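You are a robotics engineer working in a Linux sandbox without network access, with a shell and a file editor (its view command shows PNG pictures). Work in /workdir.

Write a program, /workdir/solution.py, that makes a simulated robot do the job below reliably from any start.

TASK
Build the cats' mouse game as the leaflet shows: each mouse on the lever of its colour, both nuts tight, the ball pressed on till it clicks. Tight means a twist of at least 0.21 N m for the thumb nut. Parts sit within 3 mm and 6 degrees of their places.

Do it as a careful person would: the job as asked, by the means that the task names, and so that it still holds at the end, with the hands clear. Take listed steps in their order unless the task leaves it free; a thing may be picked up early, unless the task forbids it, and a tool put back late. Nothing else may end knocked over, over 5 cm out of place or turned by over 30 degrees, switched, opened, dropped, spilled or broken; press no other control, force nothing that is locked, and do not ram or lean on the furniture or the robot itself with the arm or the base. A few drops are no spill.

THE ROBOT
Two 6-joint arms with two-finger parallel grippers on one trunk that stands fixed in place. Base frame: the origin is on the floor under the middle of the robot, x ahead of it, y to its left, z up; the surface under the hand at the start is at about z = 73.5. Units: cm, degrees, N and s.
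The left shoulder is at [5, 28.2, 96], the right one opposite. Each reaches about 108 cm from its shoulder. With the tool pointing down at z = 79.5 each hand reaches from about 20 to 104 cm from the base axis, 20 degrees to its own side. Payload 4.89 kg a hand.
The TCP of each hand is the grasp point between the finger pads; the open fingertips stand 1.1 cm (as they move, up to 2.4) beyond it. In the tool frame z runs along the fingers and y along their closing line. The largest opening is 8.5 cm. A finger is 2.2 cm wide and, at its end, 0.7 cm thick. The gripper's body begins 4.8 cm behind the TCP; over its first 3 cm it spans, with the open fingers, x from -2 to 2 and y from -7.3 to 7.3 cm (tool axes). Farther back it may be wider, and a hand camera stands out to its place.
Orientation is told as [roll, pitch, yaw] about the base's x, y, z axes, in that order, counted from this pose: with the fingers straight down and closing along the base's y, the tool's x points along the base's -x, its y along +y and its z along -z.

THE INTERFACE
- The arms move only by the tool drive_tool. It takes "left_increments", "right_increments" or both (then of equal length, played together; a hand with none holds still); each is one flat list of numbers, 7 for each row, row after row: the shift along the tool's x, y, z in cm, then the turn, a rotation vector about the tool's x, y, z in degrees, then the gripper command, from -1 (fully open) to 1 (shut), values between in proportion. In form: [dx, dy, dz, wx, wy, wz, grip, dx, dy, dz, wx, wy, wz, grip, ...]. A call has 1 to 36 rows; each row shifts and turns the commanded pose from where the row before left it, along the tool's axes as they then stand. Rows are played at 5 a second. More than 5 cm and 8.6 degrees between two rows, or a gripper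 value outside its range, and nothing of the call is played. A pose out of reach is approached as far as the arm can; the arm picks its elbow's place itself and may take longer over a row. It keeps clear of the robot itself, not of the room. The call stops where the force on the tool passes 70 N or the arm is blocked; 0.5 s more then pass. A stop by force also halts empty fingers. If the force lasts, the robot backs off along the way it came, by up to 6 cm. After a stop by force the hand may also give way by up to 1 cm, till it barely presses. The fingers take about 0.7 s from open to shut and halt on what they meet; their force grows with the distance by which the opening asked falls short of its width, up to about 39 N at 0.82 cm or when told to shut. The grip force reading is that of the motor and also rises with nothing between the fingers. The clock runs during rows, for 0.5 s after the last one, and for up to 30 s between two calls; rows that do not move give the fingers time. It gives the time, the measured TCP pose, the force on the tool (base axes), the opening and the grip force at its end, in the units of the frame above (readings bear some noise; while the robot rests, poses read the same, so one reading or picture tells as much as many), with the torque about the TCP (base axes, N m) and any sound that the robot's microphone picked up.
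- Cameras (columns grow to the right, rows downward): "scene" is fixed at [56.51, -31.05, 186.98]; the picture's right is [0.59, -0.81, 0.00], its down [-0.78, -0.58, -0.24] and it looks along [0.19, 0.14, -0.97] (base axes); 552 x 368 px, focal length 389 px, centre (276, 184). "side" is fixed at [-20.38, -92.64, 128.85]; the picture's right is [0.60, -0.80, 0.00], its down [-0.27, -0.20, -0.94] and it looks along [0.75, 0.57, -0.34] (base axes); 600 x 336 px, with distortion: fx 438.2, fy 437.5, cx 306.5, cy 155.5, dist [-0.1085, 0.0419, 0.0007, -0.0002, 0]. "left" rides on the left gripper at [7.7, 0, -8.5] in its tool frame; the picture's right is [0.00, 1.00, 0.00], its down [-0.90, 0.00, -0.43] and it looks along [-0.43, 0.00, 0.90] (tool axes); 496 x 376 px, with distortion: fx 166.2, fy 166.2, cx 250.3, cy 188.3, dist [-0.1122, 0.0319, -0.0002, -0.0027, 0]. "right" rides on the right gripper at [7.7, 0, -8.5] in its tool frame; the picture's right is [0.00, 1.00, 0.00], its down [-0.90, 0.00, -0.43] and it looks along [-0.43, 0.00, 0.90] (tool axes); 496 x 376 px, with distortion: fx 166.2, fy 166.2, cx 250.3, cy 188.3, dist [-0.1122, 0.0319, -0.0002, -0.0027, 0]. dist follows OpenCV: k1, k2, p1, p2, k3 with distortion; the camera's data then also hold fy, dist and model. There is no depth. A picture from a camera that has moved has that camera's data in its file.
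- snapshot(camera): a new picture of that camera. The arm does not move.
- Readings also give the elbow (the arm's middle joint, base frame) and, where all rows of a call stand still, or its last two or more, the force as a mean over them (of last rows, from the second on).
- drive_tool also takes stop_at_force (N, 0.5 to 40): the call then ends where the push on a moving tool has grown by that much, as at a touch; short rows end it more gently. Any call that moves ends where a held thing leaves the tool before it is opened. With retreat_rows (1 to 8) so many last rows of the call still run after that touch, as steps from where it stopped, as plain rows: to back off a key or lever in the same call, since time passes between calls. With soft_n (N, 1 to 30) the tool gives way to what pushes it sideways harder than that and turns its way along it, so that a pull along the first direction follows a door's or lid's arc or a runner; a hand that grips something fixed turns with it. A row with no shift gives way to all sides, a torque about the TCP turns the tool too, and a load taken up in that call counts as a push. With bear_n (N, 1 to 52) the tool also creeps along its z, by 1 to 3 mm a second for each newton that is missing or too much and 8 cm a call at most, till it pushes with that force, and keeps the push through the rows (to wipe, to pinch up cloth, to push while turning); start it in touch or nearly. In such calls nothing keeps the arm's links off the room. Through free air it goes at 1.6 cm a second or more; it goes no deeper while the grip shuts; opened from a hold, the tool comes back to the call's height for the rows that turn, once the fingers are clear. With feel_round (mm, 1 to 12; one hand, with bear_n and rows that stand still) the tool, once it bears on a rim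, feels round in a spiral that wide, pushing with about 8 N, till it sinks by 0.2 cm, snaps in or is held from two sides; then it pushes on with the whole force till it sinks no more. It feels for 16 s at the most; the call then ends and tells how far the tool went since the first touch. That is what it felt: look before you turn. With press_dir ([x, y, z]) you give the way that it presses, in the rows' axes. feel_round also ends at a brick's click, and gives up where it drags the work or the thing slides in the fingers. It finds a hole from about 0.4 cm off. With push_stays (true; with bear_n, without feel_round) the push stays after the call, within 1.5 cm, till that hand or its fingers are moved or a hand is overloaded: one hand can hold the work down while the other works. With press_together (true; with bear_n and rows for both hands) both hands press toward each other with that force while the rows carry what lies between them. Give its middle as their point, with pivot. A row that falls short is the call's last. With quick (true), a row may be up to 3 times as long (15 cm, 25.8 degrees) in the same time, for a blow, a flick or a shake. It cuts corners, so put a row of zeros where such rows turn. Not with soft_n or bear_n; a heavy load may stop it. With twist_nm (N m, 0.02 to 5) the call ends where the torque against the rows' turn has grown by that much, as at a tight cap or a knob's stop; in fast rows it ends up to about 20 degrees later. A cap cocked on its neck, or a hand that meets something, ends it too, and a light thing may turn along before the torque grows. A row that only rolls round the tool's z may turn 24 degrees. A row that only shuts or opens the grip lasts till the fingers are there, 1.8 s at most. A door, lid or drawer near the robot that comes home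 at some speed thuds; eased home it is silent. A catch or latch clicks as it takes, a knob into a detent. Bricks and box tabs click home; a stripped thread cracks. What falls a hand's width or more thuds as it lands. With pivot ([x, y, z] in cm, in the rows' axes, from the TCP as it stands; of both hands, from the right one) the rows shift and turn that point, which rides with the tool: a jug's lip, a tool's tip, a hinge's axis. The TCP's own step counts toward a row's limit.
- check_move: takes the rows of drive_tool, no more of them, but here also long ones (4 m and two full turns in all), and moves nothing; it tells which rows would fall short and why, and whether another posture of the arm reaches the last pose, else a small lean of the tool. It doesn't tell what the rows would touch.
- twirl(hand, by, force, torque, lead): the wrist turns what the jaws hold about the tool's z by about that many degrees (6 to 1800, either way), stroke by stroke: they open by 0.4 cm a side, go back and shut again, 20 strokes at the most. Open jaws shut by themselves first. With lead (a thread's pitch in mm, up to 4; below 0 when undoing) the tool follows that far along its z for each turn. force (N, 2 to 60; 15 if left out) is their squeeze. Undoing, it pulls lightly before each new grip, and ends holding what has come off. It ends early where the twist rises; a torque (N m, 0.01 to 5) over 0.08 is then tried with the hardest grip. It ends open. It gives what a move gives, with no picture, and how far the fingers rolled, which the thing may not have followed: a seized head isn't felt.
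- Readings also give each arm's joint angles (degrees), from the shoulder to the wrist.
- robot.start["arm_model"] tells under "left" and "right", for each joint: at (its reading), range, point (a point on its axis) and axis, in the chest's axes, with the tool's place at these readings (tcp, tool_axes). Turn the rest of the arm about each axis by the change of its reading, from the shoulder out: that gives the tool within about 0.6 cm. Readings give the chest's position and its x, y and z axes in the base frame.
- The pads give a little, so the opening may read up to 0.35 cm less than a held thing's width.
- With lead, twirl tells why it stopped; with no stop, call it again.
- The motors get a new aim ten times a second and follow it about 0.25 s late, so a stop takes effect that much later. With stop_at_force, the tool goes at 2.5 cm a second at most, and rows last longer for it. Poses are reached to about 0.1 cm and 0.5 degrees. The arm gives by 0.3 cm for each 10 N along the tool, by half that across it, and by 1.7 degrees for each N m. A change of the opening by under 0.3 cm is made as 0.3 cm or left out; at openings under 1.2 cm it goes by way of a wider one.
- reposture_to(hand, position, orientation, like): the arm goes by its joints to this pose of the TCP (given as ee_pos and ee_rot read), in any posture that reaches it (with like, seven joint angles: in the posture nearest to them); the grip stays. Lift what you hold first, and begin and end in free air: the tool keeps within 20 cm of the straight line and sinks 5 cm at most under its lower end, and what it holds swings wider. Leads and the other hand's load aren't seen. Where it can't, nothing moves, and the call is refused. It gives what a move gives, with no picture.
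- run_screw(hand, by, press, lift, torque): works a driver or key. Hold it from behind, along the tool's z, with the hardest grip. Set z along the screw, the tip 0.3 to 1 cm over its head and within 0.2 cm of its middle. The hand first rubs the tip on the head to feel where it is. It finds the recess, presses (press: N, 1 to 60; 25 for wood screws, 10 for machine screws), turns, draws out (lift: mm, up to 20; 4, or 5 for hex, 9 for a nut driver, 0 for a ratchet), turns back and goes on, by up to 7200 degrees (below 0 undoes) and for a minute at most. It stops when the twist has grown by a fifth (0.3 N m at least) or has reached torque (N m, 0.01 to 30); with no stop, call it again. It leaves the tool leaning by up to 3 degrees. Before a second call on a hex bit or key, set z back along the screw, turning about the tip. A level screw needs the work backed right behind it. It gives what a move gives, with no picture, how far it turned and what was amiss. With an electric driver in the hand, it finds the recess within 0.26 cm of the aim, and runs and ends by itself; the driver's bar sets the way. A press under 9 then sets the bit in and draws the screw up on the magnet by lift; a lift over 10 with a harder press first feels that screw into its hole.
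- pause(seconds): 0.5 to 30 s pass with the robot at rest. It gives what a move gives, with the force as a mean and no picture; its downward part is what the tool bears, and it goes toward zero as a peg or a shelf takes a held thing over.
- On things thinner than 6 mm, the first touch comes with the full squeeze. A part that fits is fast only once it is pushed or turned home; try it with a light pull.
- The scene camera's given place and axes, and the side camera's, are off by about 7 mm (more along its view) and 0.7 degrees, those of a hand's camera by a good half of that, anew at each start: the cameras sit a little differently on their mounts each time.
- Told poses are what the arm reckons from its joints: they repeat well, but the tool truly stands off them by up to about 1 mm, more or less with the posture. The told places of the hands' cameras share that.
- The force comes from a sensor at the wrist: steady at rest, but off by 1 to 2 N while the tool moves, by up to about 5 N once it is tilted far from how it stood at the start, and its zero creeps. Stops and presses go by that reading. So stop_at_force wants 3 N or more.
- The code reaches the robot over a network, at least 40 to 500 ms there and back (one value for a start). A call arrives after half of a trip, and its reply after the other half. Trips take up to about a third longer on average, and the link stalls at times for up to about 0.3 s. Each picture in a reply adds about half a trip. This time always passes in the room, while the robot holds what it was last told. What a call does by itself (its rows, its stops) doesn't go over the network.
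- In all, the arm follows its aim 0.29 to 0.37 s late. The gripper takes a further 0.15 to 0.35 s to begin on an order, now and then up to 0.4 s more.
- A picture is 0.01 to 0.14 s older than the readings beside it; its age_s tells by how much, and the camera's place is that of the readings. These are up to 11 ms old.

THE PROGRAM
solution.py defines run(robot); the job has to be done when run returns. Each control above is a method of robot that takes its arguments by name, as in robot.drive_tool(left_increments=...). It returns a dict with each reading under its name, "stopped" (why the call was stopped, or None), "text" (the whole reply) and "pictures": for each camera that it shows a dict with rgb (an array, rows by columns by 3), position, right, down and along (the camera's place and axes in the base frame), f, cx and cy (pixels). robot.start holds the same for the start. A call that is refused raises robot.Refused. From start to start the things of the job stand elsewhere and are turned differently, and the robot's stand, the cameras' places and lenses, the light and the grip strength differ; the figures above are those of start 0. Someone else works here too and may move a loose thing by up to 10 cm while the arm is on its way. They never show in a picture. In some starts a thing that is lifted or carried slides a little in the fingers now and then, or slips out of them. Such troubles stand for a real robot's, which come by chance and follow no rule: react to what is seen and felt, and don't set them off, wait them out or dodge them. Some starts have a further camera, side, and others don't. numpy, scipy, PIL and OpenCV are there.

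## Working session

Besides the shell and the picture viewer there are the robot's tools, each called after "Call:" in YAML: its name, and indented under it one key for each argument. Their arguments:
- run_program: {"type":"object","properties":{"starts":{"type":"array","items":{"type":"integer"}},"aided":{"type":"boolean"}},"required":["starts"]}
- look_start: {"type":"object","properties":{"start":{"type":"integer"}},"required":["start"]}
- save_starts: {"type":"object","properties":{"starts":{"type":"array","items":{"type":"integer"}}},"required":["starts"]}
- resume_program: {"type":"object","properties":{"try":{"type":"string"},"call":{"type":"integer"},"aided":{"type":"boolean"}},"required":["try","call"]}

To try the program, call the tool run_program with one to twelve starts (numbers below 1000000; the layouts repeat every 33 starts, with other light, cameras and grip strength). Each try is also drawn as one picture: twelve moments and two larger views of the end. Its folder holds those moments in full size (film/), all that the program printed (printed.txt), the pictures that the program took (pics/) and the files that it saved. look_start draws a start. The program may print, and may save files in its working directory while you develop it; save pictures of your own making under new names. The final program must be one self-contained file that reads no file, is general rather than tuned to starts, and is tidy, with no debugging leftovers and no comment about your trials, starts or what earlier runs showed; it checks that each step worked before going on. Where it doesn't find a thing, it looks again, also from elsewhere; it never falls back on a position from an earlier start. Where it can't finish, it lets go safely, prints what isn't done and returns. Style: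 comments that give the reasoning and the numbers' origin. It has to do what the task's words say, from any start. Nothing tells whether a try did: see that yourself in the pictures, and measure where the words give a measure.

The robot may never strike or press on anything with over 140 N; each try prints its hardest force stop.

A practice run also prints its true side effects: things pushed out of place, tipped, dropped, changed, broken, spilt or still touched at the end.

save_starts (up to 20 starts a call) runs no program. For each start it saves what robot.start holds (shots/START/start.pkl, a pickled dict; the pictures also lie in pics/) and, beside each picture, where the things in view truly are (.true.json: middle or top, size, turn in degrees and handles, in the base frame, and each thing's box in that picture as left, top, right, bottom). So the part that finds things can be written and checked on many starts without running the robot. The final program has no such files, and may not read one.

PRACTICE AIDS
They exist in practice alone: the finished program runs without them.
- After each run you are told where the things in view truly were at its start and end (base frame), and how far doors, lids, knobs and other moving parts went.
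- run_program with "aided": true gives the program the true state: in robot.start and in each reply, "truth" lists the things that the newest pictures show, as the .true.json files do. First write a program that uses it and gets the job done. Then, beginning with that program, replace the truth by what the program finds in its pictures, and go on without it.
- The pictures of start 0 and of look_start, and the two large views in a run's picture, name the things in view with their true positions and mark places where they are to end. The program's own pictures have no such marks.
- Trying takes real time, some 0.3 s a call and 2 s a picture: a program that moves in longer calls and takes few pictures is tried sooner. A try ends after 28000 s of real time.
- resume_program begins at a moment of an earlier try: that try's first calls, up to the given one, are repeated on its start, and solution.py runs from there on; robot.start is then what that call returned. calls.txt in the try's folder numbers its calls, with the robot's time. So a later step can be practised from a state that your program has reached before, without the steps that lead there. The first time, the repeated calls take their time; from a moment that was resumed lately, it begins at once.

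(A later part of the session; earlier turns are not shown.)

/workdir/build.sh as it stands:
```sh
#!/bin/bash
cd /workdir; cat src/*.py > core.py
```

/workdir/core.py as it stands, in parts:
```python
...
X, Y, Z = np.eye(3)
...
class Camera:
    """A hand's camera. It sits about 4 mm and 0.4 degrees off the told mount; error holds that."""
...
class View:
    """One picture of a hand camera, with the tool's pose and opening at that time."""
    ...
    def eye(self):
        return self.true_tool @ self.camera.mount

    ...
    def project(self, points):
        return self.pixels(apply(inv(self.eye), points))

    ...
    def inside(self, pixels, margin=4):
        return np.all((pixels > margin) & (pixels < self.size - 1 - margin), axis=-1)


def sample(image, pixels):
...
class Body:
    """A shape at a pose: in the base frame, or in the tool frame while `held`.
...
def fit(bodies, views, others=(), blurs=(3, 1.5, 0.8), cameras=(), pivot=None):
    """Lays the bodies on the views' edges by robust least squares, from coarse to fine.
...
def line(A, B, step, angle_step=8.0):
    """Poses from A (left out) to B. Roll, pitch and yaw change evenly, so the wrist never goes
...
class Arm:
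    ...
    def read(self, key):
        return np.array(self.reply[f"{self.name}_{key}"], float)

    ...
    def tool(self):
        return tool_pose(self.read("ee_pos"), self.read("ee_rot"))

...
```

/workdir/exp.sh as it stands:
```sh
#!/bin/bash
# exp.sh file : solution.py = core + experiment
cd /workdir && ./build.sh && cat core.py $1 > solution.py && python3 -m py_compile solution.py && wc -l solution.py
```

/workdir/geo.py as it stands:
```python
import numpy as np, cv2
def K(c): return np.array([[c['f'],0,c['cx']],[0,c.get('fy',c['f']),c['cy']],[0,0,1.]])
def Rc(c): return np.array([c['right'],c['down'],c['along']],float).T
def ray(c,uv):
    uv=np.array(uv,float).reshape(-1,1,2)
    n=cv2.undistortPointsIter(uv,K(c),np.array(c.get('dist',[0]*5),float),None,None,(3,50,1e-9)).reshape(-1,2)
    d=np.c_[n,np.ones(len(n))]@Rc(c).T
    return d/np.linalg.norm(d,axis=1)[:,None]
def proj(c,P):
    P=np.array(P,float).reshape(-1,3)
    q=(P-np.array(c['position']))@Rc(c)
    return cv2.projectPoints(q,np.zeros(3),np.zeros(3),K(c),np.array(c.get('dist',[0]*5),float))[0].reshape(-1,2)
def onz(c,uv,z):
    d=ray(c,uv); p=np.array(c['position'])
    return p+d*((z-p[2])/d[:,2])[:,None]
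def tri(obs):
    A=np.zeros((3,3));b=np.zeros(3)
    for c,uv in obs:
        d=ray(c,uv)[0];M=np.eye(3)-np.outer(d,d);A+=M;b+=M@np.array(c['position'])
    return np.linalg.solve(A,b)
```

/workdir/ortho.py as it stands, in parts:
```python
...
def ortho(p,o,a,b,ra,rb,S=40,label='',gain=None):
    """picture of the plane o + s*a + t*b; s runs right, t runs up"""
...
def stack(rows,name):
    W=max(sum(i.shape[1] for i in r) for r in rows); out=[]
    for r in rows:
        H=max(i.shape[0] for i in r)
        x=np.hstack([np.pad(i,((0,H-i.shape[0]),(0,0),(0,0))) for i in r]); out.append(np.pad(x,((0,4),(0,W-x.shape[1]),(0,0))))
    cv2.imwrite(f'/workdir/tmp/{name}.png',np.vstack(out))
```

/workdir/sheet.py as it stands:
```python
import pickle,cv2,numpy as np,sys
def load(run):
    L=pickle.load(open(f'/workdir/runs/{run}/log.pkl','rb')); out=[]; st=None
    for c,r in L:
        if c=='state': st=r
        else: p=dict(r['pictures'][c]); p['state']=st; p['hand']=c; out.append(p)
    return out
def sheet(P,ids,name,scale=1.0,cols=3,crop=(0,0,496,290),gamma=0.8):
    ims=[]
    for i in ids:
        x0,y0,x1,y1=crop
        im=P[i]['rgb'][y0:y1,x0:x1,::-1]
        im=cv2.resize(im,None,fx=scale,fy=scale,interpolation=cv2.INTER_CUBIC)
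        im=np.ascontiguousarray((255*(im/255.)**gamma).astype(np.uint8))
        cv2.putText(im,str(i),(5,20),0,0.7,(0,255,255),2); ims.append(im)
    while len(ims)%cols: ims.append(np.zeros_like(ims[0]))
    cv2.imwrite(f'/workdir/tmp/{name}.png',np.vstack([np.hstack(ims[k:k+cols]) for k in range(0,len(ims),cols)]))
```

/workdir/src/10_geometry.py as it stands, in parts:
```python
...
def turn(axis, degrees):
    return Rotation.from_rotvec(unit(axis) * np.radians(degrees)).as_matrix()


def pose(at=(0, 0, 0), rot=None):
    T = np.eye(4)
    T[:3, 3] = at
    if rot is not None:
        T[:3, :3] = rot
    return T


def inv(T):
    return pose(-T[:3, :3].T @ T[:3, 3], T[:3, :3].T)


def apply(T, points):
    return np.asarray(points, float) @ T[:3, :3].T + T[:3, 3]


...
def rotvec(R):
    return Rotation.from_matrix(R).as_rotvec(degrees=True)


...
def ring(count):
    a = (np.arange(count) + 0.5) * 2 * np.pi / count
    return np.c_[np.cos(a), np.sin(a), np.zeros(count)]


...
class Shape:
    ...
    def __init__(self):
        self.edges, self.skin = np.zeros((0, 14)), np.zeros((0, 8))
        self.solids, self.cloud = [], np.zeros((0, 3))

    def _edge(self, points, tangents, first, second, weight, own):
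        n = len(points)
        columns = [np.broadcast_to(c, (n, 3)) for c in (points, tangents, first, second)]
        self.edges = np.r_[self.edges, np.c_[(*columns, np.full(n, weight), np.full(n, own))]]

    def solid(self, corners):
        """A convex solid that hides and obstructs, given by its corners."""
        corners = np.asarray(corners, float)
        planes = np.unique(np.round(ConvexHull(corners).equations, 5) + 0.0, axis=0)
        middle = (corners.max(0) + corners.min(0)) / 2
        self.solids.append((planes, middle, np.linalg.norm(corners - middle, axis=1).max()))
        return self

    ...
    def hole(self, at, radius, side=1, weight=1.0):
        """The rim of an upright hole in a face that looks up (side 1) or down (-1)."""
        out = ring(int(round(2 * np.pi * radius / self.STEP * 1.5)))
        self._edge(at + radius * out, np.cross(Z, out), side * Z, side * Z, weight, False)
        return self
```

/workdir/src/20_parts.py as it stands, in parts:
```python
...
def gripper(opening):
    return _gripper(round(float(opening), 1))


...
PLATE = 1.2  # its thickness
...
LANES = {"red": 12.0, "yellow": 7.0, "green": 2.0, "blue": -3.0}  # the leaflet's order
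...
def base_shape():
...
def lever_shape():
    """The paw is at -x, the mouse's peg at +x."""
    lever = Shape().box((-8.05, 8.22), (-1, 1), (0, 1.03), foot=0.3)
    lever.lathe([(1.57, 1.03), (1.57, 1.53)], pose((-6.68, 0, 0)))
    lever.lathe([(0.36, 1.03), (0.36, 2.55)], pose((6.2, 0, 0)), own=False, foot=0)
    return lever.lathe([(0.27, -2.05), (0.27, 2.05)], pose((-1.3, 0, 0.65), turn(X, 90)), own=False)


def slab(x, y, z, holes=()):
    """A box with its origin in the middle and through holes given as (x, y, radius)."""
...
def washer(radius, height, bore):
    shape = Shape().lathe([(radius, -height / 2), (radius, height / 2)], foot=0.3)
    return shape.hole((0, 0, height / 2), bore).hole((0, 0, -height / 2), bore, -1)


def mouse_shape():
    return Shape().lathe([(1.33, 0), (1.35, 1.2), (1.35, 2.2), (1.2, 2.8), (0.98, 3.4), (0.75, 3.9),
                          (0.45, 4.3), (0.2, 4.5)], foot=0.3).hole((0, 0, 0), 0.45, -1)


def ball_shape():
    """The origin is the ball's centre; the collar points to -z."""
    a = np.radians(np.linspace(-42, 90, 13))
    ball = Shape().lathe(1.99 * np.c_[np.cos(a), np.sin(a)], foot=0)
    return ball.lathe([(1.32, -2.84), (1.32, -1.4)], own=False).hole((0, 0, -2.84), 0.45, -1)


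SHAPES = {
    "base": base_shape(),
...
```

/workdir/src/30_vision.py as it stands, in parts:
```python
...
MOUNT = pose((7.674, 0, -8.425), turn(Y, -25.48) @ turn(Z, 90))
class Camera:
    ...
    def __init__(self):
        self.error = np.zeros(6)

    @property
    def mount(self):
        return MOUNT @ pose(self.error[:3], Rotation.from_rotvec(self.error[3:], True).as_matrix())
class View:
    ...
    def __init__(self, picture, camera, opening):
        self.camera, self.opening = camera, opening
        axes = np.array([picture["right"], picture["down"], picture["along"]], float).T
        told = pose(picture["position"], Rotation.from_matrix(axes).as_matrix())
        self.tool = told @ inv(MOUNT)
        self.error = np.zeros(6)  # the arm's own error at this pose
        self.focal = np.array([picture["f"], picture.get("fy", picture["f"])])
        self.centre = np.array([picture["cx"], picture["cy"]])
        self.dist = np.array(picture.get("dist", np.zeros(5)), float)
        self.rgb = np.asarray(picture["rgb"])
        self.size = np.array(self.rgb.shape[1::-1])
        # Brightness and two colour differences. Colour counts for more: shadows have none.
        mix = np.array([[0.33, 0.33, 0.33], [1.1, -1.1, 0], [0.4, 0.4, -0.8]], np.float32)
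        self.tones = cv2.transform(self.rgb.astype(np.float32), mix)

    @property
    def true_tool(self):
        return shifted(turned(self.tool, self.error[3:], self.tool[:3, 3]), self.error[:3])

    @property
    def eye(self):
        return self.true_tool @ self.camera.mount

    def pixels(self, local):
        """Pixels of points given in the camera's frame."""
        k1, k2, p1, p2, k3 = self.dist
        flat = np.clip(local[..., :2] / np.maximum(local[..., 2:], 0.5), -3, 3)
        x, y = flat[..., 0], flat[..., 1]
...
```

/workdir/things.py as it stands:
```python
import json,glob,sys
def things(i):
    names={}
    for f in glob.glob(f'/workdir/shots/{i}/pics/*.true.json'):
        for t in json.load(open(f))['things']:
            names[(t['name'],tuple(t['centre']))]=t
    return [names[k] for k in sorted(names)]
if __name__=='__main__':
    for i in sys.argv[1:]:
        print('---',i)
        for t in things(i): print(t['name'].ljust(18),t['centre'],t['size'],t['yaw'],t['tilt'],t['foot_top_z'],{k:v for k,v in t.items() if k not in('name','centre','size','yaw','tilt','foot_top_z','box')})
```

```bash
cd /workdir
cat > data.py <<'EOF'
from core import *
import glob,json,os
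def pictures(run,skip0=True):
    out=[]
    for f in sorted(glob.glob(f'/workdir/runs/{run}/pics/*.json'),key=lambda f:int(os.path.basename(f).split('_')[0])):
        b=os.path.basename(f)
        if 'true' in b or not ('left' in b or 'right' in b) or (skip0 and b.startswith('000')): continue
        p=json.load(open(f)); p['rgb']=cv2.imread(f[:-5]+'.png')[:,:,::-1].copy(); p['hand']='left' if 'left' in b else 'right'; p['name']=b[:-5]
        out.append(p)
    return out
def views(run,opening=8.5):
    cams={'left':Camera(),'right':Camera()}
    V=[]
    for p in pictures(run):
        v=View(p,cams[p['hand']],opening); v.hand=p['hand']; v.name=p['name']; V.append(v)
    return V
STARTS=[2,3,4,8,9,10,14,17,18,22,25,31]
EOF
cat > s1.py <<'EOF'
from data import *
from things import things
from ortho import stack
ims=[]
for s in STARTS[:6]:
    V=views(f'008_start{s}')
    b=[t for t in things(s) if 'base' in t['name']][0]['centre']
    S=6.5
    x,y=np.meshgrid(np.arange(32,-36,-1/S),np.arange(70,-70,-1/S),indexing='ij')
    G=np.stack([x+b[0],y+b[1],np.full(x.shape,74.6)],-1)
    best=np.zeros(x.shape); im=np.zeros(x.shape+(3,))
    for v in V:
        if abs(v.tool[0,0]+1)>.1: continue
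        uv=v.project(G); ok=v.inside(uv)&(uv[...,1]<235)&~((uv[...,1]>215)&(abs(abs(uv[...,0]-250)-80)<30))
        w=ok/np.linalg.norm(G-v.eye[:3,3],axis=-1); k=w>best; best[k]=w[k]; im[k]=sample(v.rgb,uv)[k]
    im=np.ascontiguousarray(np.clip(im[:,:,::-1]*1.2,0,255).astype(np.uint8))
    for k in range(-60,70,10): cv2.putText(im,str(k),(int((70-k)*S),440),0,.4,(0,0,255)); cv2.line(im,(int((70-k)*S),425),(int((70-k)*S),440),(0,0,255))
    for k in range(-30,40,10): cv2.putText(im,str(k),(0,int((32-k)*S)),0,.4,(0,0,255)); cv2.line(im,(0,int((32-k)*S)),(20,int((32-k)*S)),(0,0,255))
    cv2.putText(im,str(s),(30,30),0,1,(0,255,255),2)
    ims.append(im)
stack([ims[0:2],ims[2:4],ims[4:6]],'a')
EOF
python3 s1.py
```

```text
(no output)
```

View /workdir/tmp/a.png

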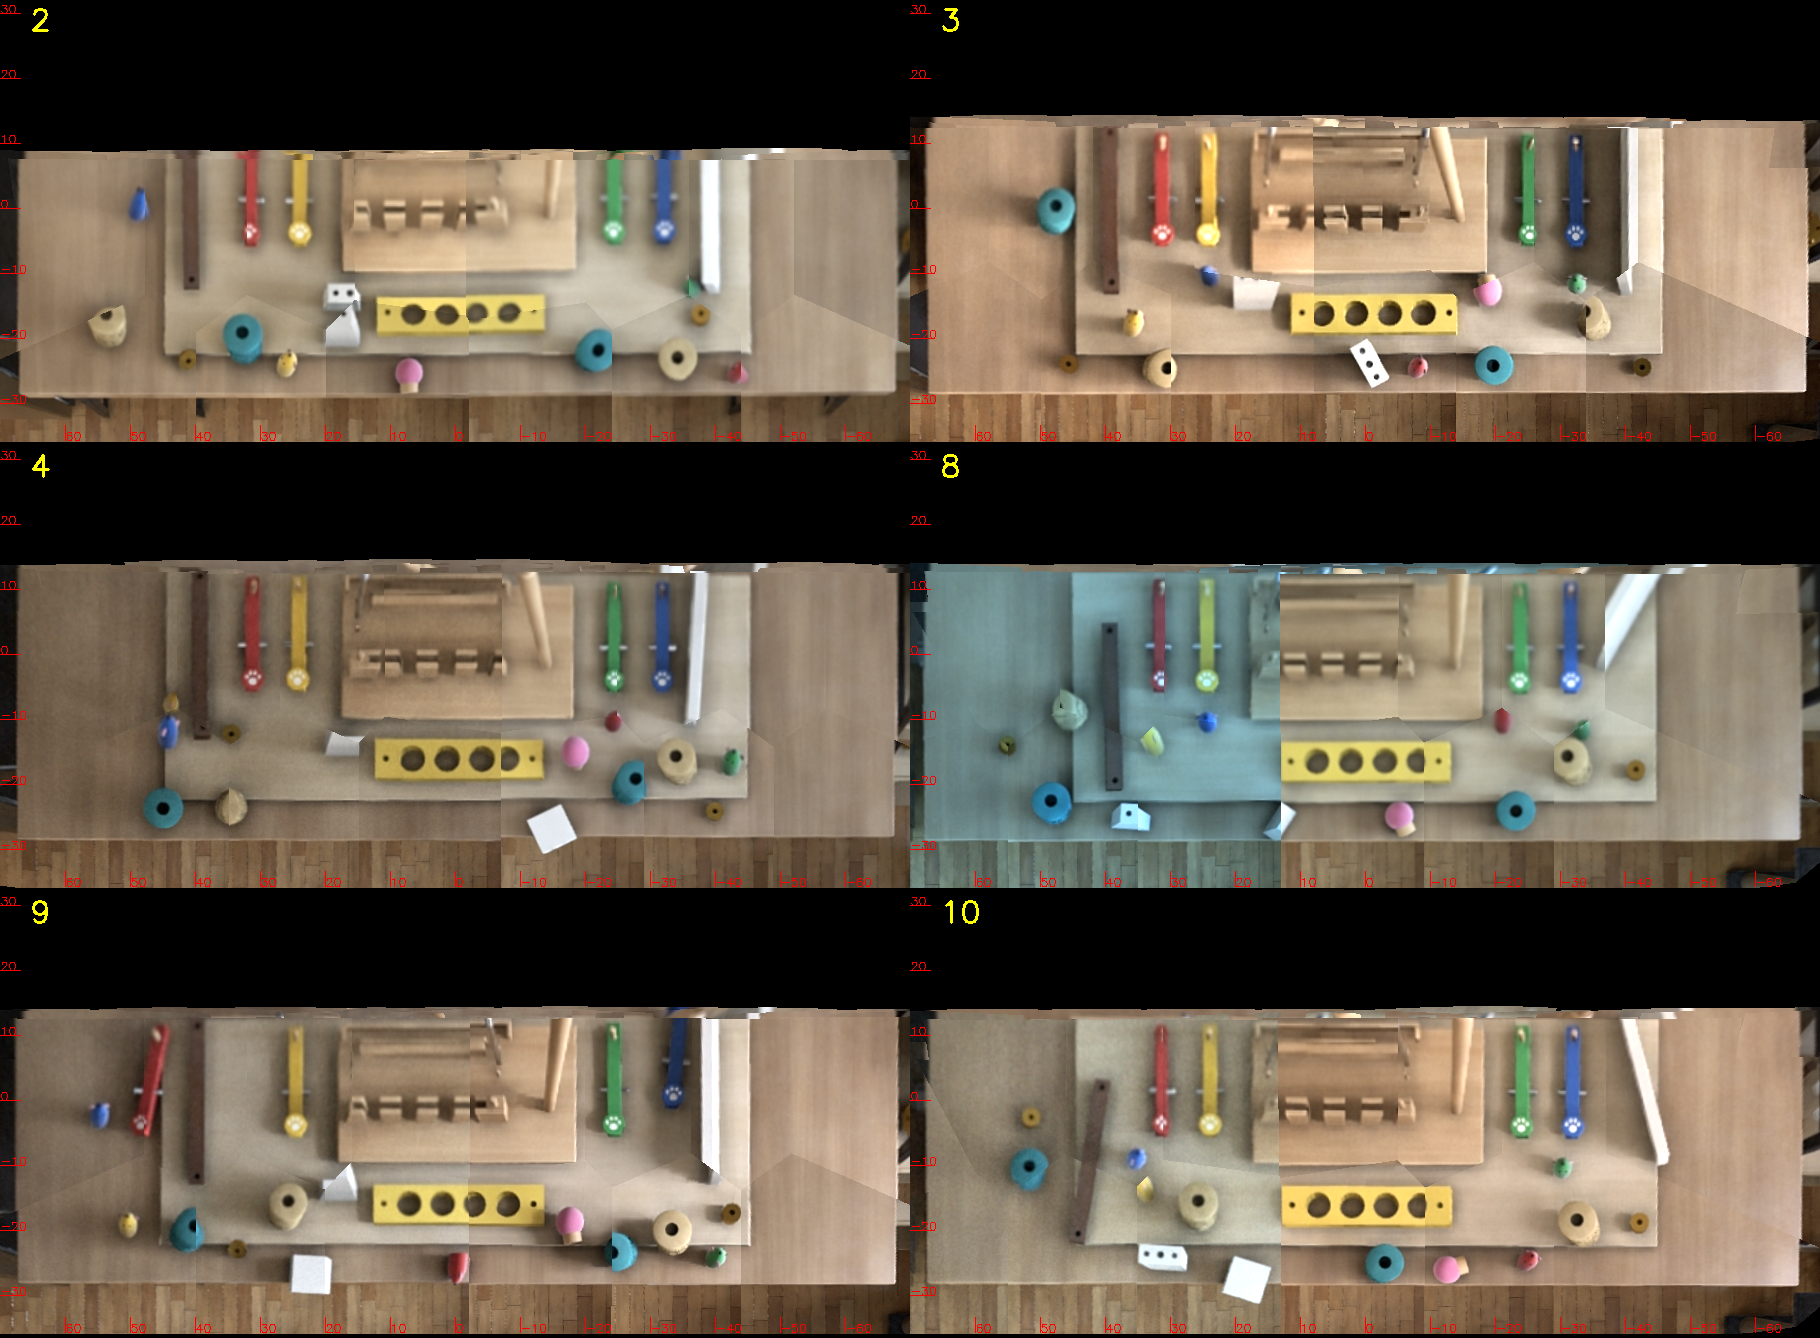

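```bash
cd /workdir && cat > s2.py <<'EOF'
from data import *
from things import things
import matplotlib
EOF
python3 s2.py 2>&1 | tail -1
cat > s2.py <<'EOF'
from data import *
from things import things
from ortho import stack
import collections
C=collections.defaultdict(list)
def chroma(rgb):
    l=np.log(np.asarray(rgb,float)+8); return np.stack([l[...,0]-l[...,1],l[...,1]-l[...,2],l.mean(-1)],-1)
for s in STARTS:
    V=views(f'008_start{s}'); TT=things(s)
    b=[t for t in TT if 'base' in t['name']][0]['centre']
    x,y=np.meshgrid(np.arange(-27,10,1.),np.arange(-66,66,1.),indexing='ij')
    G=np.stack([x+b[0],y+b[1],np.full(x.shape,74.2)],-1).reshape(-1,3)
    bgs=[]
    for v in V:
        uv=v.project(G); ok=v.inside(uv)&(uv[...,1]<215)&(np.linalg.norm(G-v.eye[:3,3],axis=1)<50)
        c=chroma(sample(v.rgb,uv[ok])); bg=np.median(c,0); bgs.append(bg)
        for name,m in (('table',(abs(y)>47)),('board',(abs(y)<44)&(x>-22)&(abs(y)>19)),('base',(abs(y)<17)&(x>-9))):
            k=m.ravel()[ok]
            if k.sum()>50: C[name]+=list((c[k]-bg)[::40])
        for t in TT:
            if 'base' in t['name']: continue
            p=np.array(t['centre'],float); n=t['name']; a=np.radians(t['yaw']); ex=np.array([np.cos(a),np.sin(a),0]); ey=np.cross(Z,ex)
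            if 'lever' in n: p=p-.3*Z+2*ey
            if 'drum' in n: p=p+2*Z+1.7*X
            if 'lid' in n: p=p+.6*Z+2.3*ey
            if 'keeper' in n: p=p+.6*Z
            if 'wall' in n: p=p+2.7*Z
            if 'block' in n: p=p+0*Z
            if 'mouse' in n: p=p-.8*Z*(t['tilt']<20)
            uv=v.project(p)
            if v.inside(uv) and uv[1]<215 and np.linalg.norm(p-v.eye[:3,3])<42: C[n].append(chroma(sample(v.rgb,uv[None])[0])-bg)
    bgs=np.array(bgs); print(s,'L',np.round(bgs[:10].mean(0),2),np.round(bgs[:10].std(0),3),'R',np.round(bgs[10:].mean(0),2),np.round(bgs[10:].std(0),3))
for n,c in C.items(): print(n.ljust(18),len(c),*[np.round(np.percentile(np.array(c)[:,k],[5,50,95]),2) for k in range(3)])
EOF
python3 s2.py
```

```text
ModuleNotFoundError: No module named 'matplotlib'
2 L [0.12 0.19 4.81] [0.01  0.01  0.063] R [0.09 0.14 4.88] [0.011 0.021 0.081]
3 L [0.18 0.21 4.89] [0.005 0.011 0.051] R [0.13 0.18 4.9 ] [0.015 0.021 0.092]
4 L [0.13 0.19 4.61] [0.009 0.013 0.084] R [0.1  0.14 4.78] [0.011 0.024 0.065]
8 L [-0.23 -0.01  4.73] [0.007 0.013 0.047] R [0.05 0.14 4.89] [0.014 0.025 0.047]
9 L [0.11 0.16 4.74] [0.01  0.011 0.113] R [0.13 0.15 4.9 ] [0.012 0.023 0.087]
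10 L [0.06 0.14 4.8 ] [0.007 0.013 0.04 ] R [0.15 0.18 4.9 ] [0.014 0.022 0.07 ]
14 L [0.09 0.14 4.66] [0.009 0.015 0.068] R [0.02 0.1  4.78] [0.01  0.023 0.037]
17 L [0.07 0.12 5.01] [0.009 0.008 0.053] R [0.06 0.1  5.21] [0.015 0.024 0.064]
18 L [0.12 0.18 4.67] [0.008 0.014 0.092] R [0.1  0.14 5.04] [0.012 0.023 0.087]
22 L [0.07 0.16 4.82] [0.007 0.016 0.042] R [0.05 0.11 4.86] [0.01  0.02  0.077]
25 L [0.09 0.15 4.76] [0.008 0.012 0.081] R [0.03 0.1  4.86] [0.016 0.023 0.057]
31 L [0.14 0.2  4.68] [0.014 0.016 0.125] R [0.14 0.18 4.92] [0.013 0.023 0.047]
board              3310 [-0.19 -0.03  0.06] [-0.15 -0.03  0.13] [-0.69  0.02  0.34]
base               1704 [-0.01  0.04  0.09] [-0.02  0.04  0.11] [-0.46  0.07  0.33]
cheese lid         139 [-0.04 -0.01  0.02] [0.19 0.37 0.47] [0.06 0.19 0.36]
side block         241 [-0.15 -0.12 -0.06] [-0.21 -0.17 -0.07] [-0.17  0.45  0.63]
teal sisal drum    86 [-0.77 -0.7  -0.51] [-0.26 -0.23 -0.17] [-0.61 -0.3  -0.16]
yellow mouse       78 [-0.01  0.05  0.1 ] [0.2  0.49 0.67] [-0.52  0.02  0.39]
table              1666 [-0.05  0.02  0.05] [-0.12  0.01  0.05] [-0.32 -0.01  0.25]
beige sisal drum   87 [-0.03 -0.01  0.02] [0.05 0.08 0.13] [-0.16  0.06  0.22]
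blue mouse         78 [-0.64 -0.5  -0.29] [-0.75 -0.7  -0.48] [-0.82 -0.25  0.08]
keeper bar         48 [0.07 0.12 0.19] [-0.04 -0.    0.04] [-0.77 -0.54 -0.43]
yellow lever       50 [0.03 0.05 0.07] [0.51 0.6  0.65] [-0.12  0.04  0.14]
green mouse        68 [-0.77 -0.67 -0.31] [0.01 0.26 0.38] [-1.1  -0.48  0.05]
red mouse          95 [0.36 0.68 0.86] [-0.21 -0.14 -0.04] [-1.02 -0.59 -0.  ]
red lever          26 [0.68 0.75 0.79] [-0.15 -0.13 -0.09] [-0.48 -0.32 -0.17]
back wall          20 [-0.11 -0.1  -0.08] [-0.15 -0.13 -0.11] [0.2  0.41 0.5 ]
blue lever         15 [-0.56 -0.49 -0.42] [-0.68 -0.64 -0.59] [-0.82 -0.55 -0.35]
green lever        27 [-0.78 -0.72 -0.58] [0.25 0.31 0.36] [-0.85 -0.32 -0.24]
```

```bash
cd /workdir && cat > s3.py <<'EOF'
from data import *
from things import things
from ortho import *
from sheet import load
P=pictures('008_start10'); Q=pictures('008_start14')
b=np.array([88.7,-18,0]); c=np.array([93.7,-8,0])
r1=[ortho(P[i],b+(0,0,73.5),-Y,X,(-70,70),(-32,45),6.5,str(i)) for i in (8,18)]
r2=[ortho(Q[i],c+(0,0,73.5),-Y,X,(-70,70),(-32,45),6.5,str(i)) for i in (8,18)]
for r in (r1,r2): pass
import ortho as O
def plain(p,o,S=6.5):
    x,y=np.meshgrid(np.arange(45,-32,-1/S),np.arange(70,-70,-1/S),indexing='ij')
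    G=np.stack([x+o[0],y+o[1],np.full(x.shape,73.5)],-1); v=View(p,Camera(),8.5)
    im=np.ascontiguousarray(sample(v.rgb,v.project(G))[:,:,::-1])
    for k in range(-60,70,10): cv2.line(im,(int((70-k)*S),0),(int((70-k)*S),500),(255,255,0)); cv2.putText(im,str(k),(int((70-k)*S),490),0,.4,(0,0,255))
    for k in range(-30,45,10): cv2.line(im,(0,int((45-k)*S)),(910,int((45-k)*S)),(255,255,0)); cv2.putText(im,str(k),(0,int((45-k)*S)),0,.4,(0,0,255))
    return im
stack([[plain(P[8],b),plain(P[18],b)],[plain(Q[8],c),plain(Q[18],c)]],'a')
EOF
python3 s3.py
```

```text
(no output)
```

View /workdir/tmp/a.png

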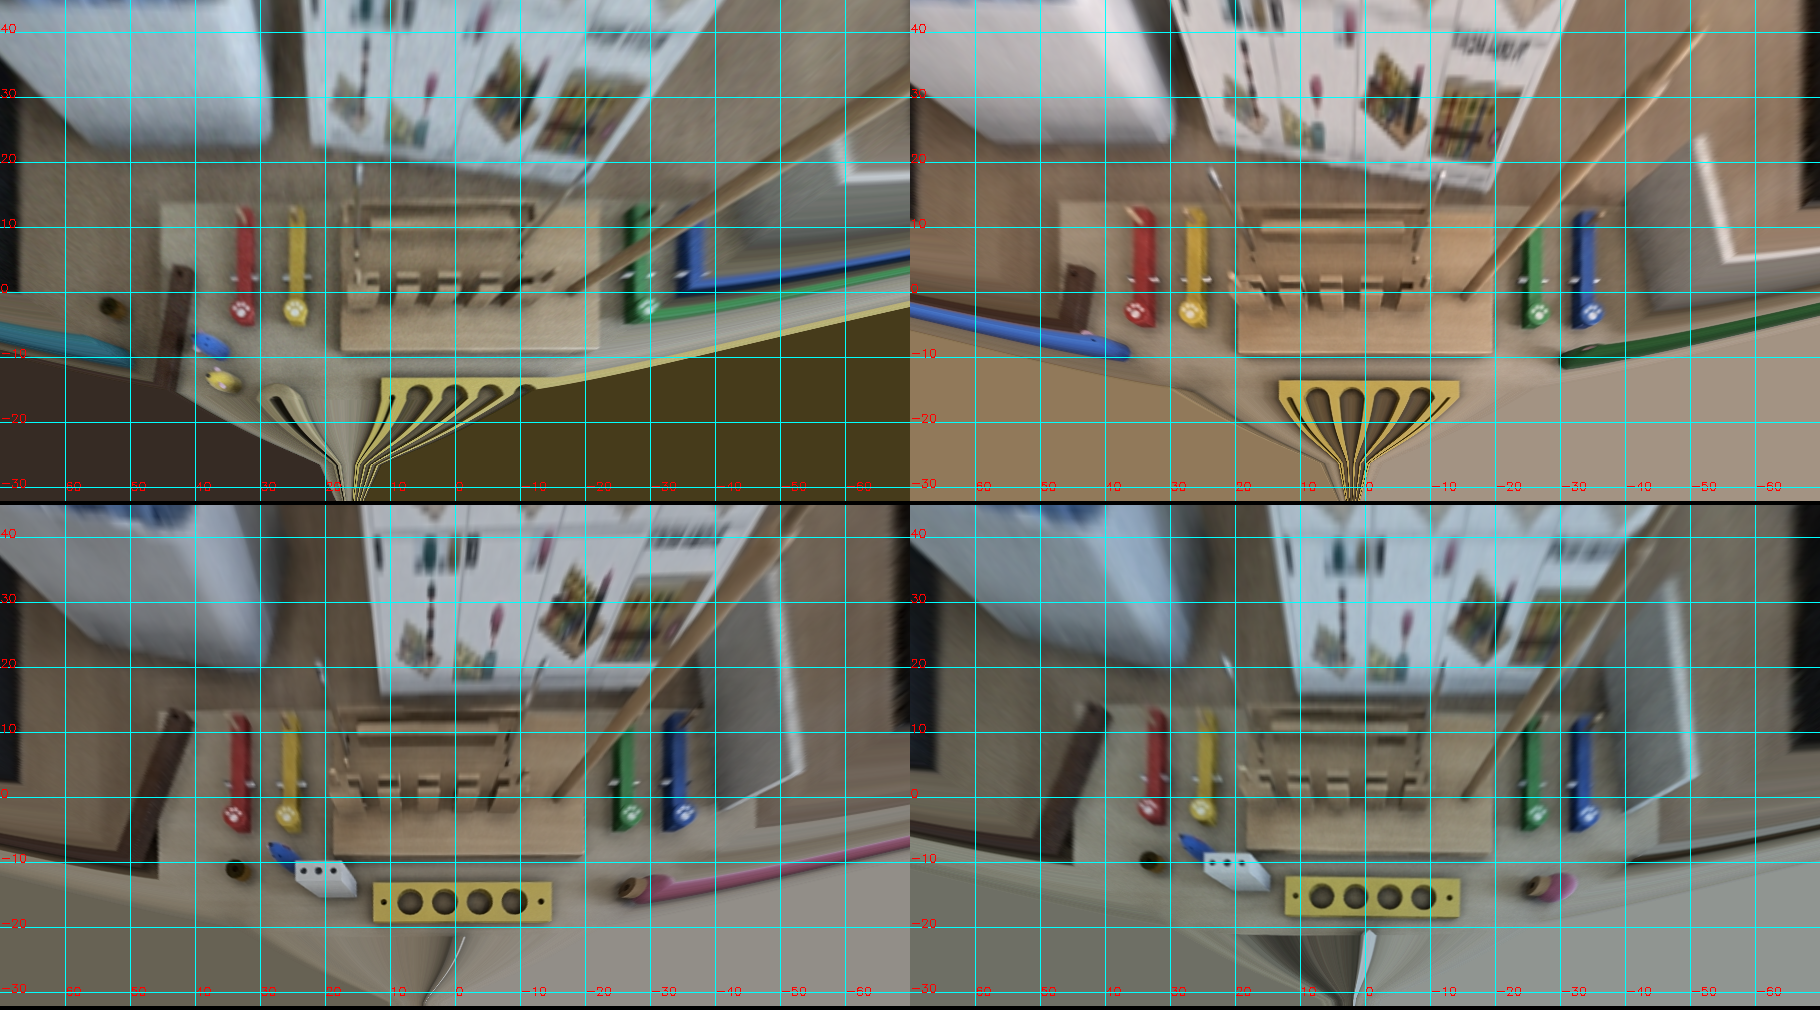

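```bash
cd /workdir && python3 - <<'EOF'
s=open('src/20_parts.py').read()
i=s.index('SHAPES = {')
s=s[:i]+'''class Kind:
    """What all parts of one sort share.

    same:  the turns that leave it looking and fitting as before
    rests: the ways it can lie on a flat top, the way it is built in first: its turn, and the
           height at which its outline is sharpest from above
    grips: point and direction of each line along which the fingers may close, and the width there
    """

    def __init__(self, shape, same, rests, grips=(), round_=False):
        self.shape, self.grips, self.round = shape, grips, round_
        self.same = [pose(rot=R) for R in same]
        self.rests = [(pose((0, 0, -(shape.cloud @ R[2]).min()), R), level) for R, level in rests]


LEVEL = np.eye(3)
HALF_TURNS = [LEVEL, turn(X, 180), turn(Y, 180), turn(Z, 180)]
SPINS = [turn(Z, a) for a in range(0, 360, 15)]
FLIPS_AND_SPINS = SPINS + [R @ turn(X, 180) for R in SPINS]

KINDS = {
    "base": Kind(base_shape(), [LEVEL], [(LEVEL, PLATE)]),
    "lever": Kind(lever_shape(), [LEVEL], [(LEVEL, 1.1)], [((2.0, 0, 0.52), Y, 2.0)]),
    "keeper": Kind(slab(2.36, 24.94, 1.16, [(0, y, 0.45) for y in (-11.3, 11.3)]), HALF_TURNS,
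                   [(LEVEL, 1.2)], [((0, 0, 0), X, 2.4)]),
    "mouse": Kind(mouse_shape(), [LEVEL], [(LEVEL, 2.2), (turn(Y, 92), 1.5)],
                  [((0, 0, 1.6), R[1], 2.7) for R in SPINS[:12]], round_=True),
    "block": Kind(slab(5.54, 2.38, 5.44, [(0, 0, 0.43), (-1.8, 0, 0.33), (1.8, 0, 0.33)]),
                  HALF_TURNS, [(LEVEL, 5.5), (turn(X, 90), 2.4), (turn(Y, 90), 5.6)],
                  [((0, 0, 0), X, 5.6), ((0, 0, 0), Y, 2.4)]),
    "wall": Kind(slab(1.52, 24.88, 5.45), HALF_TURNS, [(LEVEL, 5.5), (turn(Y, 90), 1.6)],
                 [((0, 0, 1.5), X, 1.6)]),
    "lid": Kind(slab(5.58, 25.58, 1.16, [(0, y, 1.81) for y in (-7.5, -2.5, 2.5, 7.5)]
                     + [(0, y, 0.42) for y in (-11.3, 11.3)]), HALF_TURNS,
                [(LEVEL, 1.2)], [((0, 0, 0), X, 5.6)]),
    "nut": Kind(washer(1.36, 1.3, 0.38), FLIPS_AND_SPINS, [(LEVEL, 1.3)], [((0, 0, 0), Y, 2.8)],
                round_=True),
    "drum": Kind(washer(2.55, 3.93, 0.84), FLIPS_AND_SPINS, [(LEVEL, 4.0), (turn(Y, 90), 3.0)],
                 [((0, 0, 0), Y, 5.2)], round_=True),
    # Lying, the ball leans on its collar's rim: 2.84 cos 75 + 1.32 sin 75 is its radius.
    "ball": Kind(ball_shape(), SPINS, [(LEVEL, 3.0), (turn(Y, 75), 2.2)], [((0, 0, 0), Y, 4.0)],
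                 round_=True),
}

# Colours as ln(red / green), ln(green / blue) and ln(brightness), less those of the wood around.
COLOURS = {
    "red": (0.7, -0.14, -0.4), "yellow": (0.04, 0.52, 0.05), "green": (-0.68, 0.28, -0.35),
    "blue": (-0.5, -0.66, -0.35), "teal": (-0.68, -0.23, -0.3), "beige": (-0.01, 0.09, 0.06),
    "white": (-0.12, -0.16, 0.45), "brown": (0.12, 0.0, -0.56), "cheese": (-0.01, 0.37, 0.19),
    "brass": (0.08, 0.4, -0.35), "pink": (0.25, -0.3, 0.1), "beech": (0.04, 0.04, 0.07),
}
'''
open('src/20_parts.py','w').write(s)

s=open('src/30_vision.py').read()
s=s.replace('''        self.error = np.zeros(6)

    @property
    def mount''','''        self.error, self.woods = np.zeros(6), []

    @property
    def mount''')
s=s.replace('''        self.tones = cv2.transform(self.rgb.astype(np.float32), mix)
''','''        self.tones = cv2.transform(self.rgb.astype(np.float32), mix)
        self.clear = np.ones(self.rgb.shape[:2], np.float32)  # where the hand is not in the way
        for corners in gripper(opening).corners[:5]:
            hull = cv2.convexHull(self.pixels(apply(inv(MOUNT), corners)).astype(np.int32))
            cv2.fillConvexPoly(self.clear, hull, 0)
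        self.clear = cv2.erode(self.clear, np.ones((9, 9)), borderValue=0)
        # Most of the work area is bare wood: it tells the exposure and the camera's colour cast.
        logs = cv2.transform(np.log(self.rgb.astype(np.float32) + 8),
                             np.array([[1, -1, 0], [0, 1, -1], [1 / 3] * 3], np.float32))
        spots = self.project(np.mgrid[66:101, -55:56, 74:75].reshape(3, -1).T)
        wood = np.median(sample(logs, spots[sample(self.clear, spots) > 0.5]), axis=0)
        camera.woods.append(wood)
        self.colours = logs - np.r_[np.median(camera.woods, axis=0)[:2], wood[2]].astype(np.float32)
''')
open('src/30_vision.py','w').write(s)
s=open('src/10_geometry.py').read()
s=s.replace("self.solids, self.cloud = [], np.zeros((0, 3))","self.solids, self.corners, self.cloud = [], [], np.zeros((0, 3))")
s=s.replace("        self.solids.append((planes","        self.corners.append(corners)\n        self.solids.append((planes")
s=s.replace('''        self._edge(at + radius * out, np.cross(Z, out), side * Z, side * Z, weight, False)
''','''        self._edge(at + radius * out, np.cross(Z, out), side * Z, side * Z, weight, False)
        self.holes.append((np.array(at, float), radius, side))
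''')
s=s.replace("        self.solids, self.corners, self.cloud = [], [], np.zeros((0, 3))","        self.solids, self.corners, self.holes, self.cloud = [], [], [], np.zeros((0, 3))")
open('src/10_geometry.py','w').write(s)
EOF
cat > src/40_find.py <<'EOF'
# ----------------------------------------------------------------------------------------------
# Finding things: a look from straight above proposes places, and the fit in space decides.
# ----------------------------------------------------------------------------------------------

CELL = 0.25  # of the pictures from above


def likeness(colours, name):
    """1 for the named colour, falling to 0. Strong colours fade and deepen with the light."""
    wanted = np.array(COLOURS[name], np.float32)
    strength = np.linalg.norm(wanted[:2])
    off, way = colours - wanted, wanted[:2] / strength
    along = (off[..., 0] * way[0] + off[..., 1] * way[1]) / (0.04 + 0.35 * strength)
    across = (off[..., 0] * way[1] - off[..., 1] * way[0]) / (0.05 + 0.17 * strength)
    return np.exp(-0.5 * (along ** 2 + across ** 2 + (off[..., 2] / (0.25 + 0.5 * strength)) ** 2))


def grain(image, faint):
    """The edges of an image as vectors of twice their angle, so that either sign counts alike;
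    of length 1 where they are much steeper than `faint`."""
    image = image.reshape(*image.shape[:2], -1)
    a, b = np.gradient(image, axis=(0, 1))
    aa, bb, ab = np.sum(a * a, 2), np.sum(b * b, 2), np.sum(a * b, 2)
    return np.dstack([aa - bb, 2 * ab]) / (aa + bb + faint ** 2)[..., None]


class Overhead:
    """Several views blended into one from above. Only what lies at the given height is sharp."""

    def __init__(self, views, low, high):
        self.views, self.low, self.layers = views, np.array(low, float), {}
        self.grid = np.moveaxis(np.mgrid[low[0]:high[0]:CELL, low[1]:high[1]:CELL, 0:1], 0, -1)[:, :, 0]

    def layer(self, height):
        height = round(height * 2.5) / 2.5
        if height not in self.layers:
            points = (self.grid + height * Z).astype(np.float32)
            total, weights = np.zeros(points.shape, np.float32), np.full(points.shape[:2], 1e-6)
            for view in self.views:
                eye = view.eye[:3, 3]
                near = slice(*np.searchsorted(points[0, :, 1], (eye[1] - 40, eye[1] + 40)))
                pixels = view.project(points[:, near])
                sight = np.linalg.norm(points[:, near] - eye, axis=2)
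                weight = sample(view.clear, pixels) * view.inside(pixels) * (30 / sight) ** 6
                total[:, near] += weight[..., None] * sample(view.colours, pixels)
                weights[:, near] += weight
            colours = (total / weights[..., None]).astype(np.float32)
            edges = grain(cv2.GaussianBlur(colours, (0, 0), 0.7) * np.float32((1.5, 1.5, 1)), 0.025)
            self.layers[height] = colours, cv2.GaussianBlur(edges, (0, 0), 0.8)
        return self.layers[height]


def stencil(shape, T):
    """A shape seen from above, around its origin: its area, the border outside that, its edges."""
    half = int(np.abs(apply(T, shape.cloud)[:, :2]).max() / CELL) + 7
    area = np.zeros((2 * half + 1,) * 2, np.uint8)

    def fill(points, value):
        corners = np.round((apply(T, points)[:, 1::-1] / CELL + half) * 16).astype(np.int32)
        cv2.fillConvexPoly(area, cv2.convexHull(corners), value, cv2.LINE_AA, 4)

    for corners in shape.corners:
        fill(corners, 255)
    for at, radius, side in shape.holes:
        if side * T[2, 2] > 0.9:
            fill(at + radius * ring(16), 0)
    area = cv2.GaussianBlur(area.astype(np.float32) / 255, (0, 0), 0.7)
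    inner = area ** 3
    border = cv2.dilate(area, np.ones((7, 7))) * (1 - area) ** 3
    edges = grain(area, 0.2)
    return inner / inner.sum(), border / border.sum(), edges / np.linalg.norm(edges, axis=2).sum()


def correlate(image, kernel):
    result = cv2.filter2D(image, -1, kernel.astype(np.float32), borderType=cv2.BORDER_CONSTANT)
    return result


def proposals(kind, colour, overhead, floors):
    """Poses at which the view from above looks like such a part, the likeliest first."""
    found = []
    for number, (rest, level) in enumerate(kind.rests):
        length = np.abs(apply(rest, kind.shape.cloud)[:, :2]).max()
        alike = len(kind.same) in (4, 48)
        yaws = [0] if kind.round and number == 0 else np.arange(
            0, 180 if alike else 360, 4 if length > 5 else 15)
        best = np.zeros(overhead.grid.shape[:2] + (3,), np.float32)
        tints = [likeness(overhead.layer(floor + level)[0], colour) for floor in floors]
        for yaw in yaws:
            inner, border, edges = stencil(kind.shape, pose(rot=turn(Z, yaw)) @ rest)
            for floor, tint in zip(floors, tints):
                seen = overhead.layer(floor + level)[1]
                sharp = sum(correlate(seen[..., k], edges[..., k]) for k in (0, 1))
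                score = np.maximum(sharp + 0.1, 0) * np.maximum(
                    correlate(tint, inner - 0.5 * border), 0)
                better = score > best[..., 0]
                best[better, 0], best[better, 1], best[better, 2] = score[better], yaw, floor
        score = best[..., 0]
        for i, j in np.argwhere((score == cv2.dilate(score, np.ones((9, 9)))) & (score > 0.01)):
            _, yaw, floor = best[i, j]
            found.append((score[i, j], pose(overhead.grid[i, j] + floor * Z, turn(Z, yaw)) @ rest))
    return sorted(found, key=lambda entry: -entry[0])
EOF
./build.sh; cat > s4.py <<'EOF'
from data import *
from things import things
import time,sys
LIST=[('base','beech'),('lid','cheese'),('keeper','brown'),('wall','white'),*[('lever',c) for c in LANES],('block','white'),('drum','teal'),('drum','beige'),('ball','pink'),*[('mouse',c) for c in LANES],('nut','brass')]
for s in map(int,sys.argv[1:]):
    V=views(f'008_start{s}'); TT=things(s)
    b=np.array([t for t in TT if 'base' in t['name']][0]['centre'])
    O=Overhead(V,(b[0]-33,b[1]-66),(b[0]+24,b[1]+66))
    for k,c in LIST:
        t=time.time(); P=proposals(KINDS[k],c,O,(73.5,74.4))
        tr=[t['centre'][:2] for t in TT if k in t['name'] and (c in t['name'] or k not in('lever','mouse','drum'))]
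        print(s,k,c,f'{time.time()-t:.1f}s',' '.join(f"{sc:.2f}@{T[0,3]:.0f},{T[1,3]:.0f}"+('L' if abs(T[2,2])<.7 else '')+('*' if any(np.linalg.norm(T[:2,3]-x)<2 for x in tr) else '') for sc,T in P[:5]))
EOF
python3 s4.py 8 9
```

```text
8 base beech 3.0s 0.46@88,-18* 0.32@88,-22 0.31@88,-14 0.28@92,-18 0.28@85,-18
8 lid cheese 1.4s 0.84@72,-18* 0.41@72,-14 0.39@72,-24 0.24@72,-9 0.22@72,-28
8 keeper brown 1.8s 0.56@80,21* 0.14@102,-46 0.14@98,-13 0.10@65,-25 0.10@103,-58
8 wall white 4.0s 0.53@97,-60* 0.37@95,-62 0.36@94,-60 0.36@98,-60L* 0.35@101,-62L
8 lever red 2.7s 0.55@91,14* 0.07@77,-32 0.06@84,-40 0.06@83,10 0.06@79,-46
8 lever yellow 2.5s 0.57@91,6* 0.25@70,-23 0.25@85,6 0.24@74,-14 0.24@70,-14
8 lever green 2.5s 0.50@90,-42* 0.06@82,-46 0.05@83,-50 0.05@83,-54 0.04@82,-38
8 lever blue 2.4s 0.57@90,-50* 0.17@84,-50 0.08@77,-0 0.07@84,6 0.06@80,12
8 block white 1.4s 0.61@63,18L* 0.60@63,-5L* 0.58@63,18* 0.57@63,-5* 0.45@106,-66L
8 drum teal 0.8s 0.79@64,-41* 0.79@65,30 0.51@64,-41L* 0.46@65,30L 0.07@76,-50L
8 drum beige 0.5s 0.52@71,-50 0.45@79,28* 0.30@71,-50L 0.26@79,28L* 0.18@70,-59
8 ball pink 0.9s 0.49@64,-23 0.43@64,-23L 0.15@83,14 0.14@78,-39 0.14@77,-40L
8 mouse red 0.9s 0.59@78,-39* 0.44@86,14L 0.41@96,14L 0.39@91,14L 0.35@77,-38L
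8 mouse yellow 0.9s 0.44@74,14* 0.42@97,6L 0.41@92,6L 0.39@70,-60 0.39@86,6L
8 mouse green 0.9s 0.49@77,-51* 0.40@86,-42L 0.39@92,-42L 0.39@96,-42L 0.30@76,-50L
8 mouse blue 0.9s 0.71@78,6* 0.46@77,5L* 0.42@79,8L* 0.41@85,-49L 0.38@84,-50
8 nut brass 0.0s 0.74@74,37 0.74@70,-60 0.24@74,14 0.20@88,6 0.17@98,7
9 base beech 2.9s 0.38@89,-3* 0.27@89,1 0.26@89,-6 0.25@86,-3 0.22@95,-3
9 lid cheese 1.4s 0.81@72,-4* 0.42@72,1 0.35@72,-9 0.25@72,6 0.18@72,-14
9 keeper brown 1.8s 0.51@88,37* 0.17@80,43 0.16@87,42 0.16@82,42 0.14@88,-40
9 wall white 4.0s 0.65@88,-43* 0.38@88,-45L 0.34@85,-45L 0.34@104,-13 0.32@111,-16L
9 lever red 2.5s 0.51@92,44* 0.12@82,44 0.07@84,37 0.07@86,37 0.06@68,-7
9 lever yellow 2.4s 0.51@92,22* 0.19@70,1 0.18@70,-8 0.18@74,1 0.17@70,-2
9 lever green 2.3s 0.52@91,-28* 0.06@66,-36 0.06@63,-36 0.05@64,-40 0.04@81,-33
9 lever blue 2.3s 0.40@95,-37* 0.12@103,-38 0.07@93,50 0.07@92,49 0.07@93,52
9 block white 1.3s 0.66@62,20L* 0.58@75,15L* 0.55@75,15* 0.42@62,17L 0.41@105,-22L
9 drum teal 0.7s 0.74@68,38 0.74@65,-28* 0.49@65,-28L* 0.49@68,38L 0.05@107,-0L
9 drum beige 0.4s 0.47@67,-36 0.47@71,23* 0.30@67,-36L 0.26@71,23L* 0.20@70,-45
9 ball pink 0.8s 0.36@69,-20 0.35@69,-20L 0.10@63,-4L 0.10@63,-4 0.08@84,46
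9 mouse red 0.9s 0.44@65,-3L 0.38@97,42L 0.36@63,-3* 0.35@61,-4L* 0.33@92,44L
9 mouse yellow 0.8s 0.46@69,47* 0.40@97,21L 0.38@99,21L 0.37@92,21L 0.35@74,7L
9 mouse green 0.8s 0.44@64,-43* 0.37@93,-28L 0.37@97,-28L 0.36@86,-28L 0.35@83,-28L
9 mouse blue 0.8s 0.55@86,52* 0.50@84,51L* 0.49@88,52L* 0.38@89,-36 0.32@87,-36L
9 nut brass 0.0s 0.54@71,-45 0.51@66,30 0.37@69,48 0.23@70,-16 0.22@99,22
```

```bash
cd /workdir && cat > s5.py <<'EOF'
from data import *
from things import things
import time,sys,pickle
np.set_printoptions(precision=2,suppress=True,linewidth=200)
for s in map(int,sys.argv[1:]):
    V=views(f'008_start{s}'); TT=things(s)
    b=np.array([t for t in TT if 'base' in t['name']][0]['centre'])
    t=time.time()
    base=Body(KINDS['base'].shape,pose((b[0]+.4,b[1]-.3,74.4),turn(Z,1)),(1,1,1,.3,.3,3))
    lid=Body(KINDS['lid'].shape,pose((b[0]-16.3,b[1]-.3,75),turn(Z,1)),(1,1,1,.3,.3,3))
    near=[v for v in V if abs(v.eye[1,3]-b[1])<32]
    cams=[V[0].camera,V[-1].camera]
    fit([base,lid],near,(),(4,2.5,1.5,1,.8),cams)
    print(s,len(near),f'{time.time()-t:.1f}s',base.T[:3,3]-b*(1,1,0),rotvec(base.T[:3,:3]),f'{base.support:.2f}',lid.T[:3,3]-base.T[:3,3],f'{lid.support:.2f}',cams[0].error,cams[1].error)
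EOF
python3 s5.py 2 3 4 8 9 10 > tmp/o1 & python3 s5.py 14 17 18 22 25 31 > tmp/o2; wait; cat tmp/o1 tmp/o2
```

```text
2 13 0.6s [ 0.4 -0.3 74.4] [0. 0. 1.] 0.00 [-16.7   0.    0.6] 0.00 [0. 0. 0. 0. 0. 0.] [0. 0. 0. 0. 0. 0.]
3 12 0.5s [ 0.4 -0.3 74.4] [0. 0. 1.] 0.00 [-16.7   0.    0.6] 0.00 [0. 0. 0. 0. 0. 0.] [0. 0. 0. 0. 0. 0.]
4 12 0.5s [ 0.4 -0.3 74.4] [0. 0. 1.] 0.00 [-16.7   0.    0.6] 0.00 [0. 0. 0. 0. 0. 0.] [0. 0. 0. 0. 0. 0.]
8 13 0.6s [ 0.4 -0.3 74.4] [0. 0. 1.] 0.00 [-16.7   0.    0.6] 0.00 [0. 0. 0. 0. 0. 0.] [0. 0. 0. 0. 0. 0.]
9 13 0.6s [ 0.4 -0.3 74.4] [0. 0. 1.] 0.00 [-16.7   0.    0.6] 0.00 [0. 0. 0. 0. 0. 0.] [0. 0. 0. 0. 0. 0.]
10 13 0.6s [ 0.4 -0.3 74.4] [0. 0. 1.] 0.00 [-16.7   0.    0.6] 0.00 [0. 0. 0. 0. 0. 0.] [0. 0. 0. 0. 0. 0.]
14 13 0.6s [ 0.4 -0.3 74.4] [0. 0. 1.] 0.00 [-16.7   0.    0.6] 0.00 [0. 0. 0. 0. 0. 0.] [0. 0. 0. 0. 0. 0.]
17 13 0.6s [ 0.4 -0.3 74.4] [0. 0. 1.] 0.00 [-16.7   0.    0.6] 0.00 [0. 0. 0. 0. 0. 0.] [0. 0. 0. 0. 0. 0.]
18 12 0.5s [ 0.4 -0.3 74.4] [0. 0. 1.] 0.00 [-16.7   0.    0.6] 0.00 [0. 0. 0. 0. 0. 0.] [0. 0. 0. 0. 0. 0.]
22 13 0.7s [ 0.4 -0.3 74.4] [0. 0. 1.] 0.00 [-16.7   0.    0.6] 0.00 [0. 0. 0. 0. 0. 0.] [0. 0. 0. 0. 0. 0.]
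25 13 0.7s [ 0.4 -0.3 74.4] [0. 0. 1.] 0.00 [-16.7   0.    0.6] 0.00 [0. 0. 0. 0. 0. 0.] [0. 0. 0. 0. 0. 0.]
31 12 0.6s [ 0.4 -0.3 74.4] [0. 0. 1.] 0.00 [-16.7   0.    0.6] 0.00 [0. 0. 0. 0. 0. 0.] [0. 0. 0. 0. 0. 0.]
```

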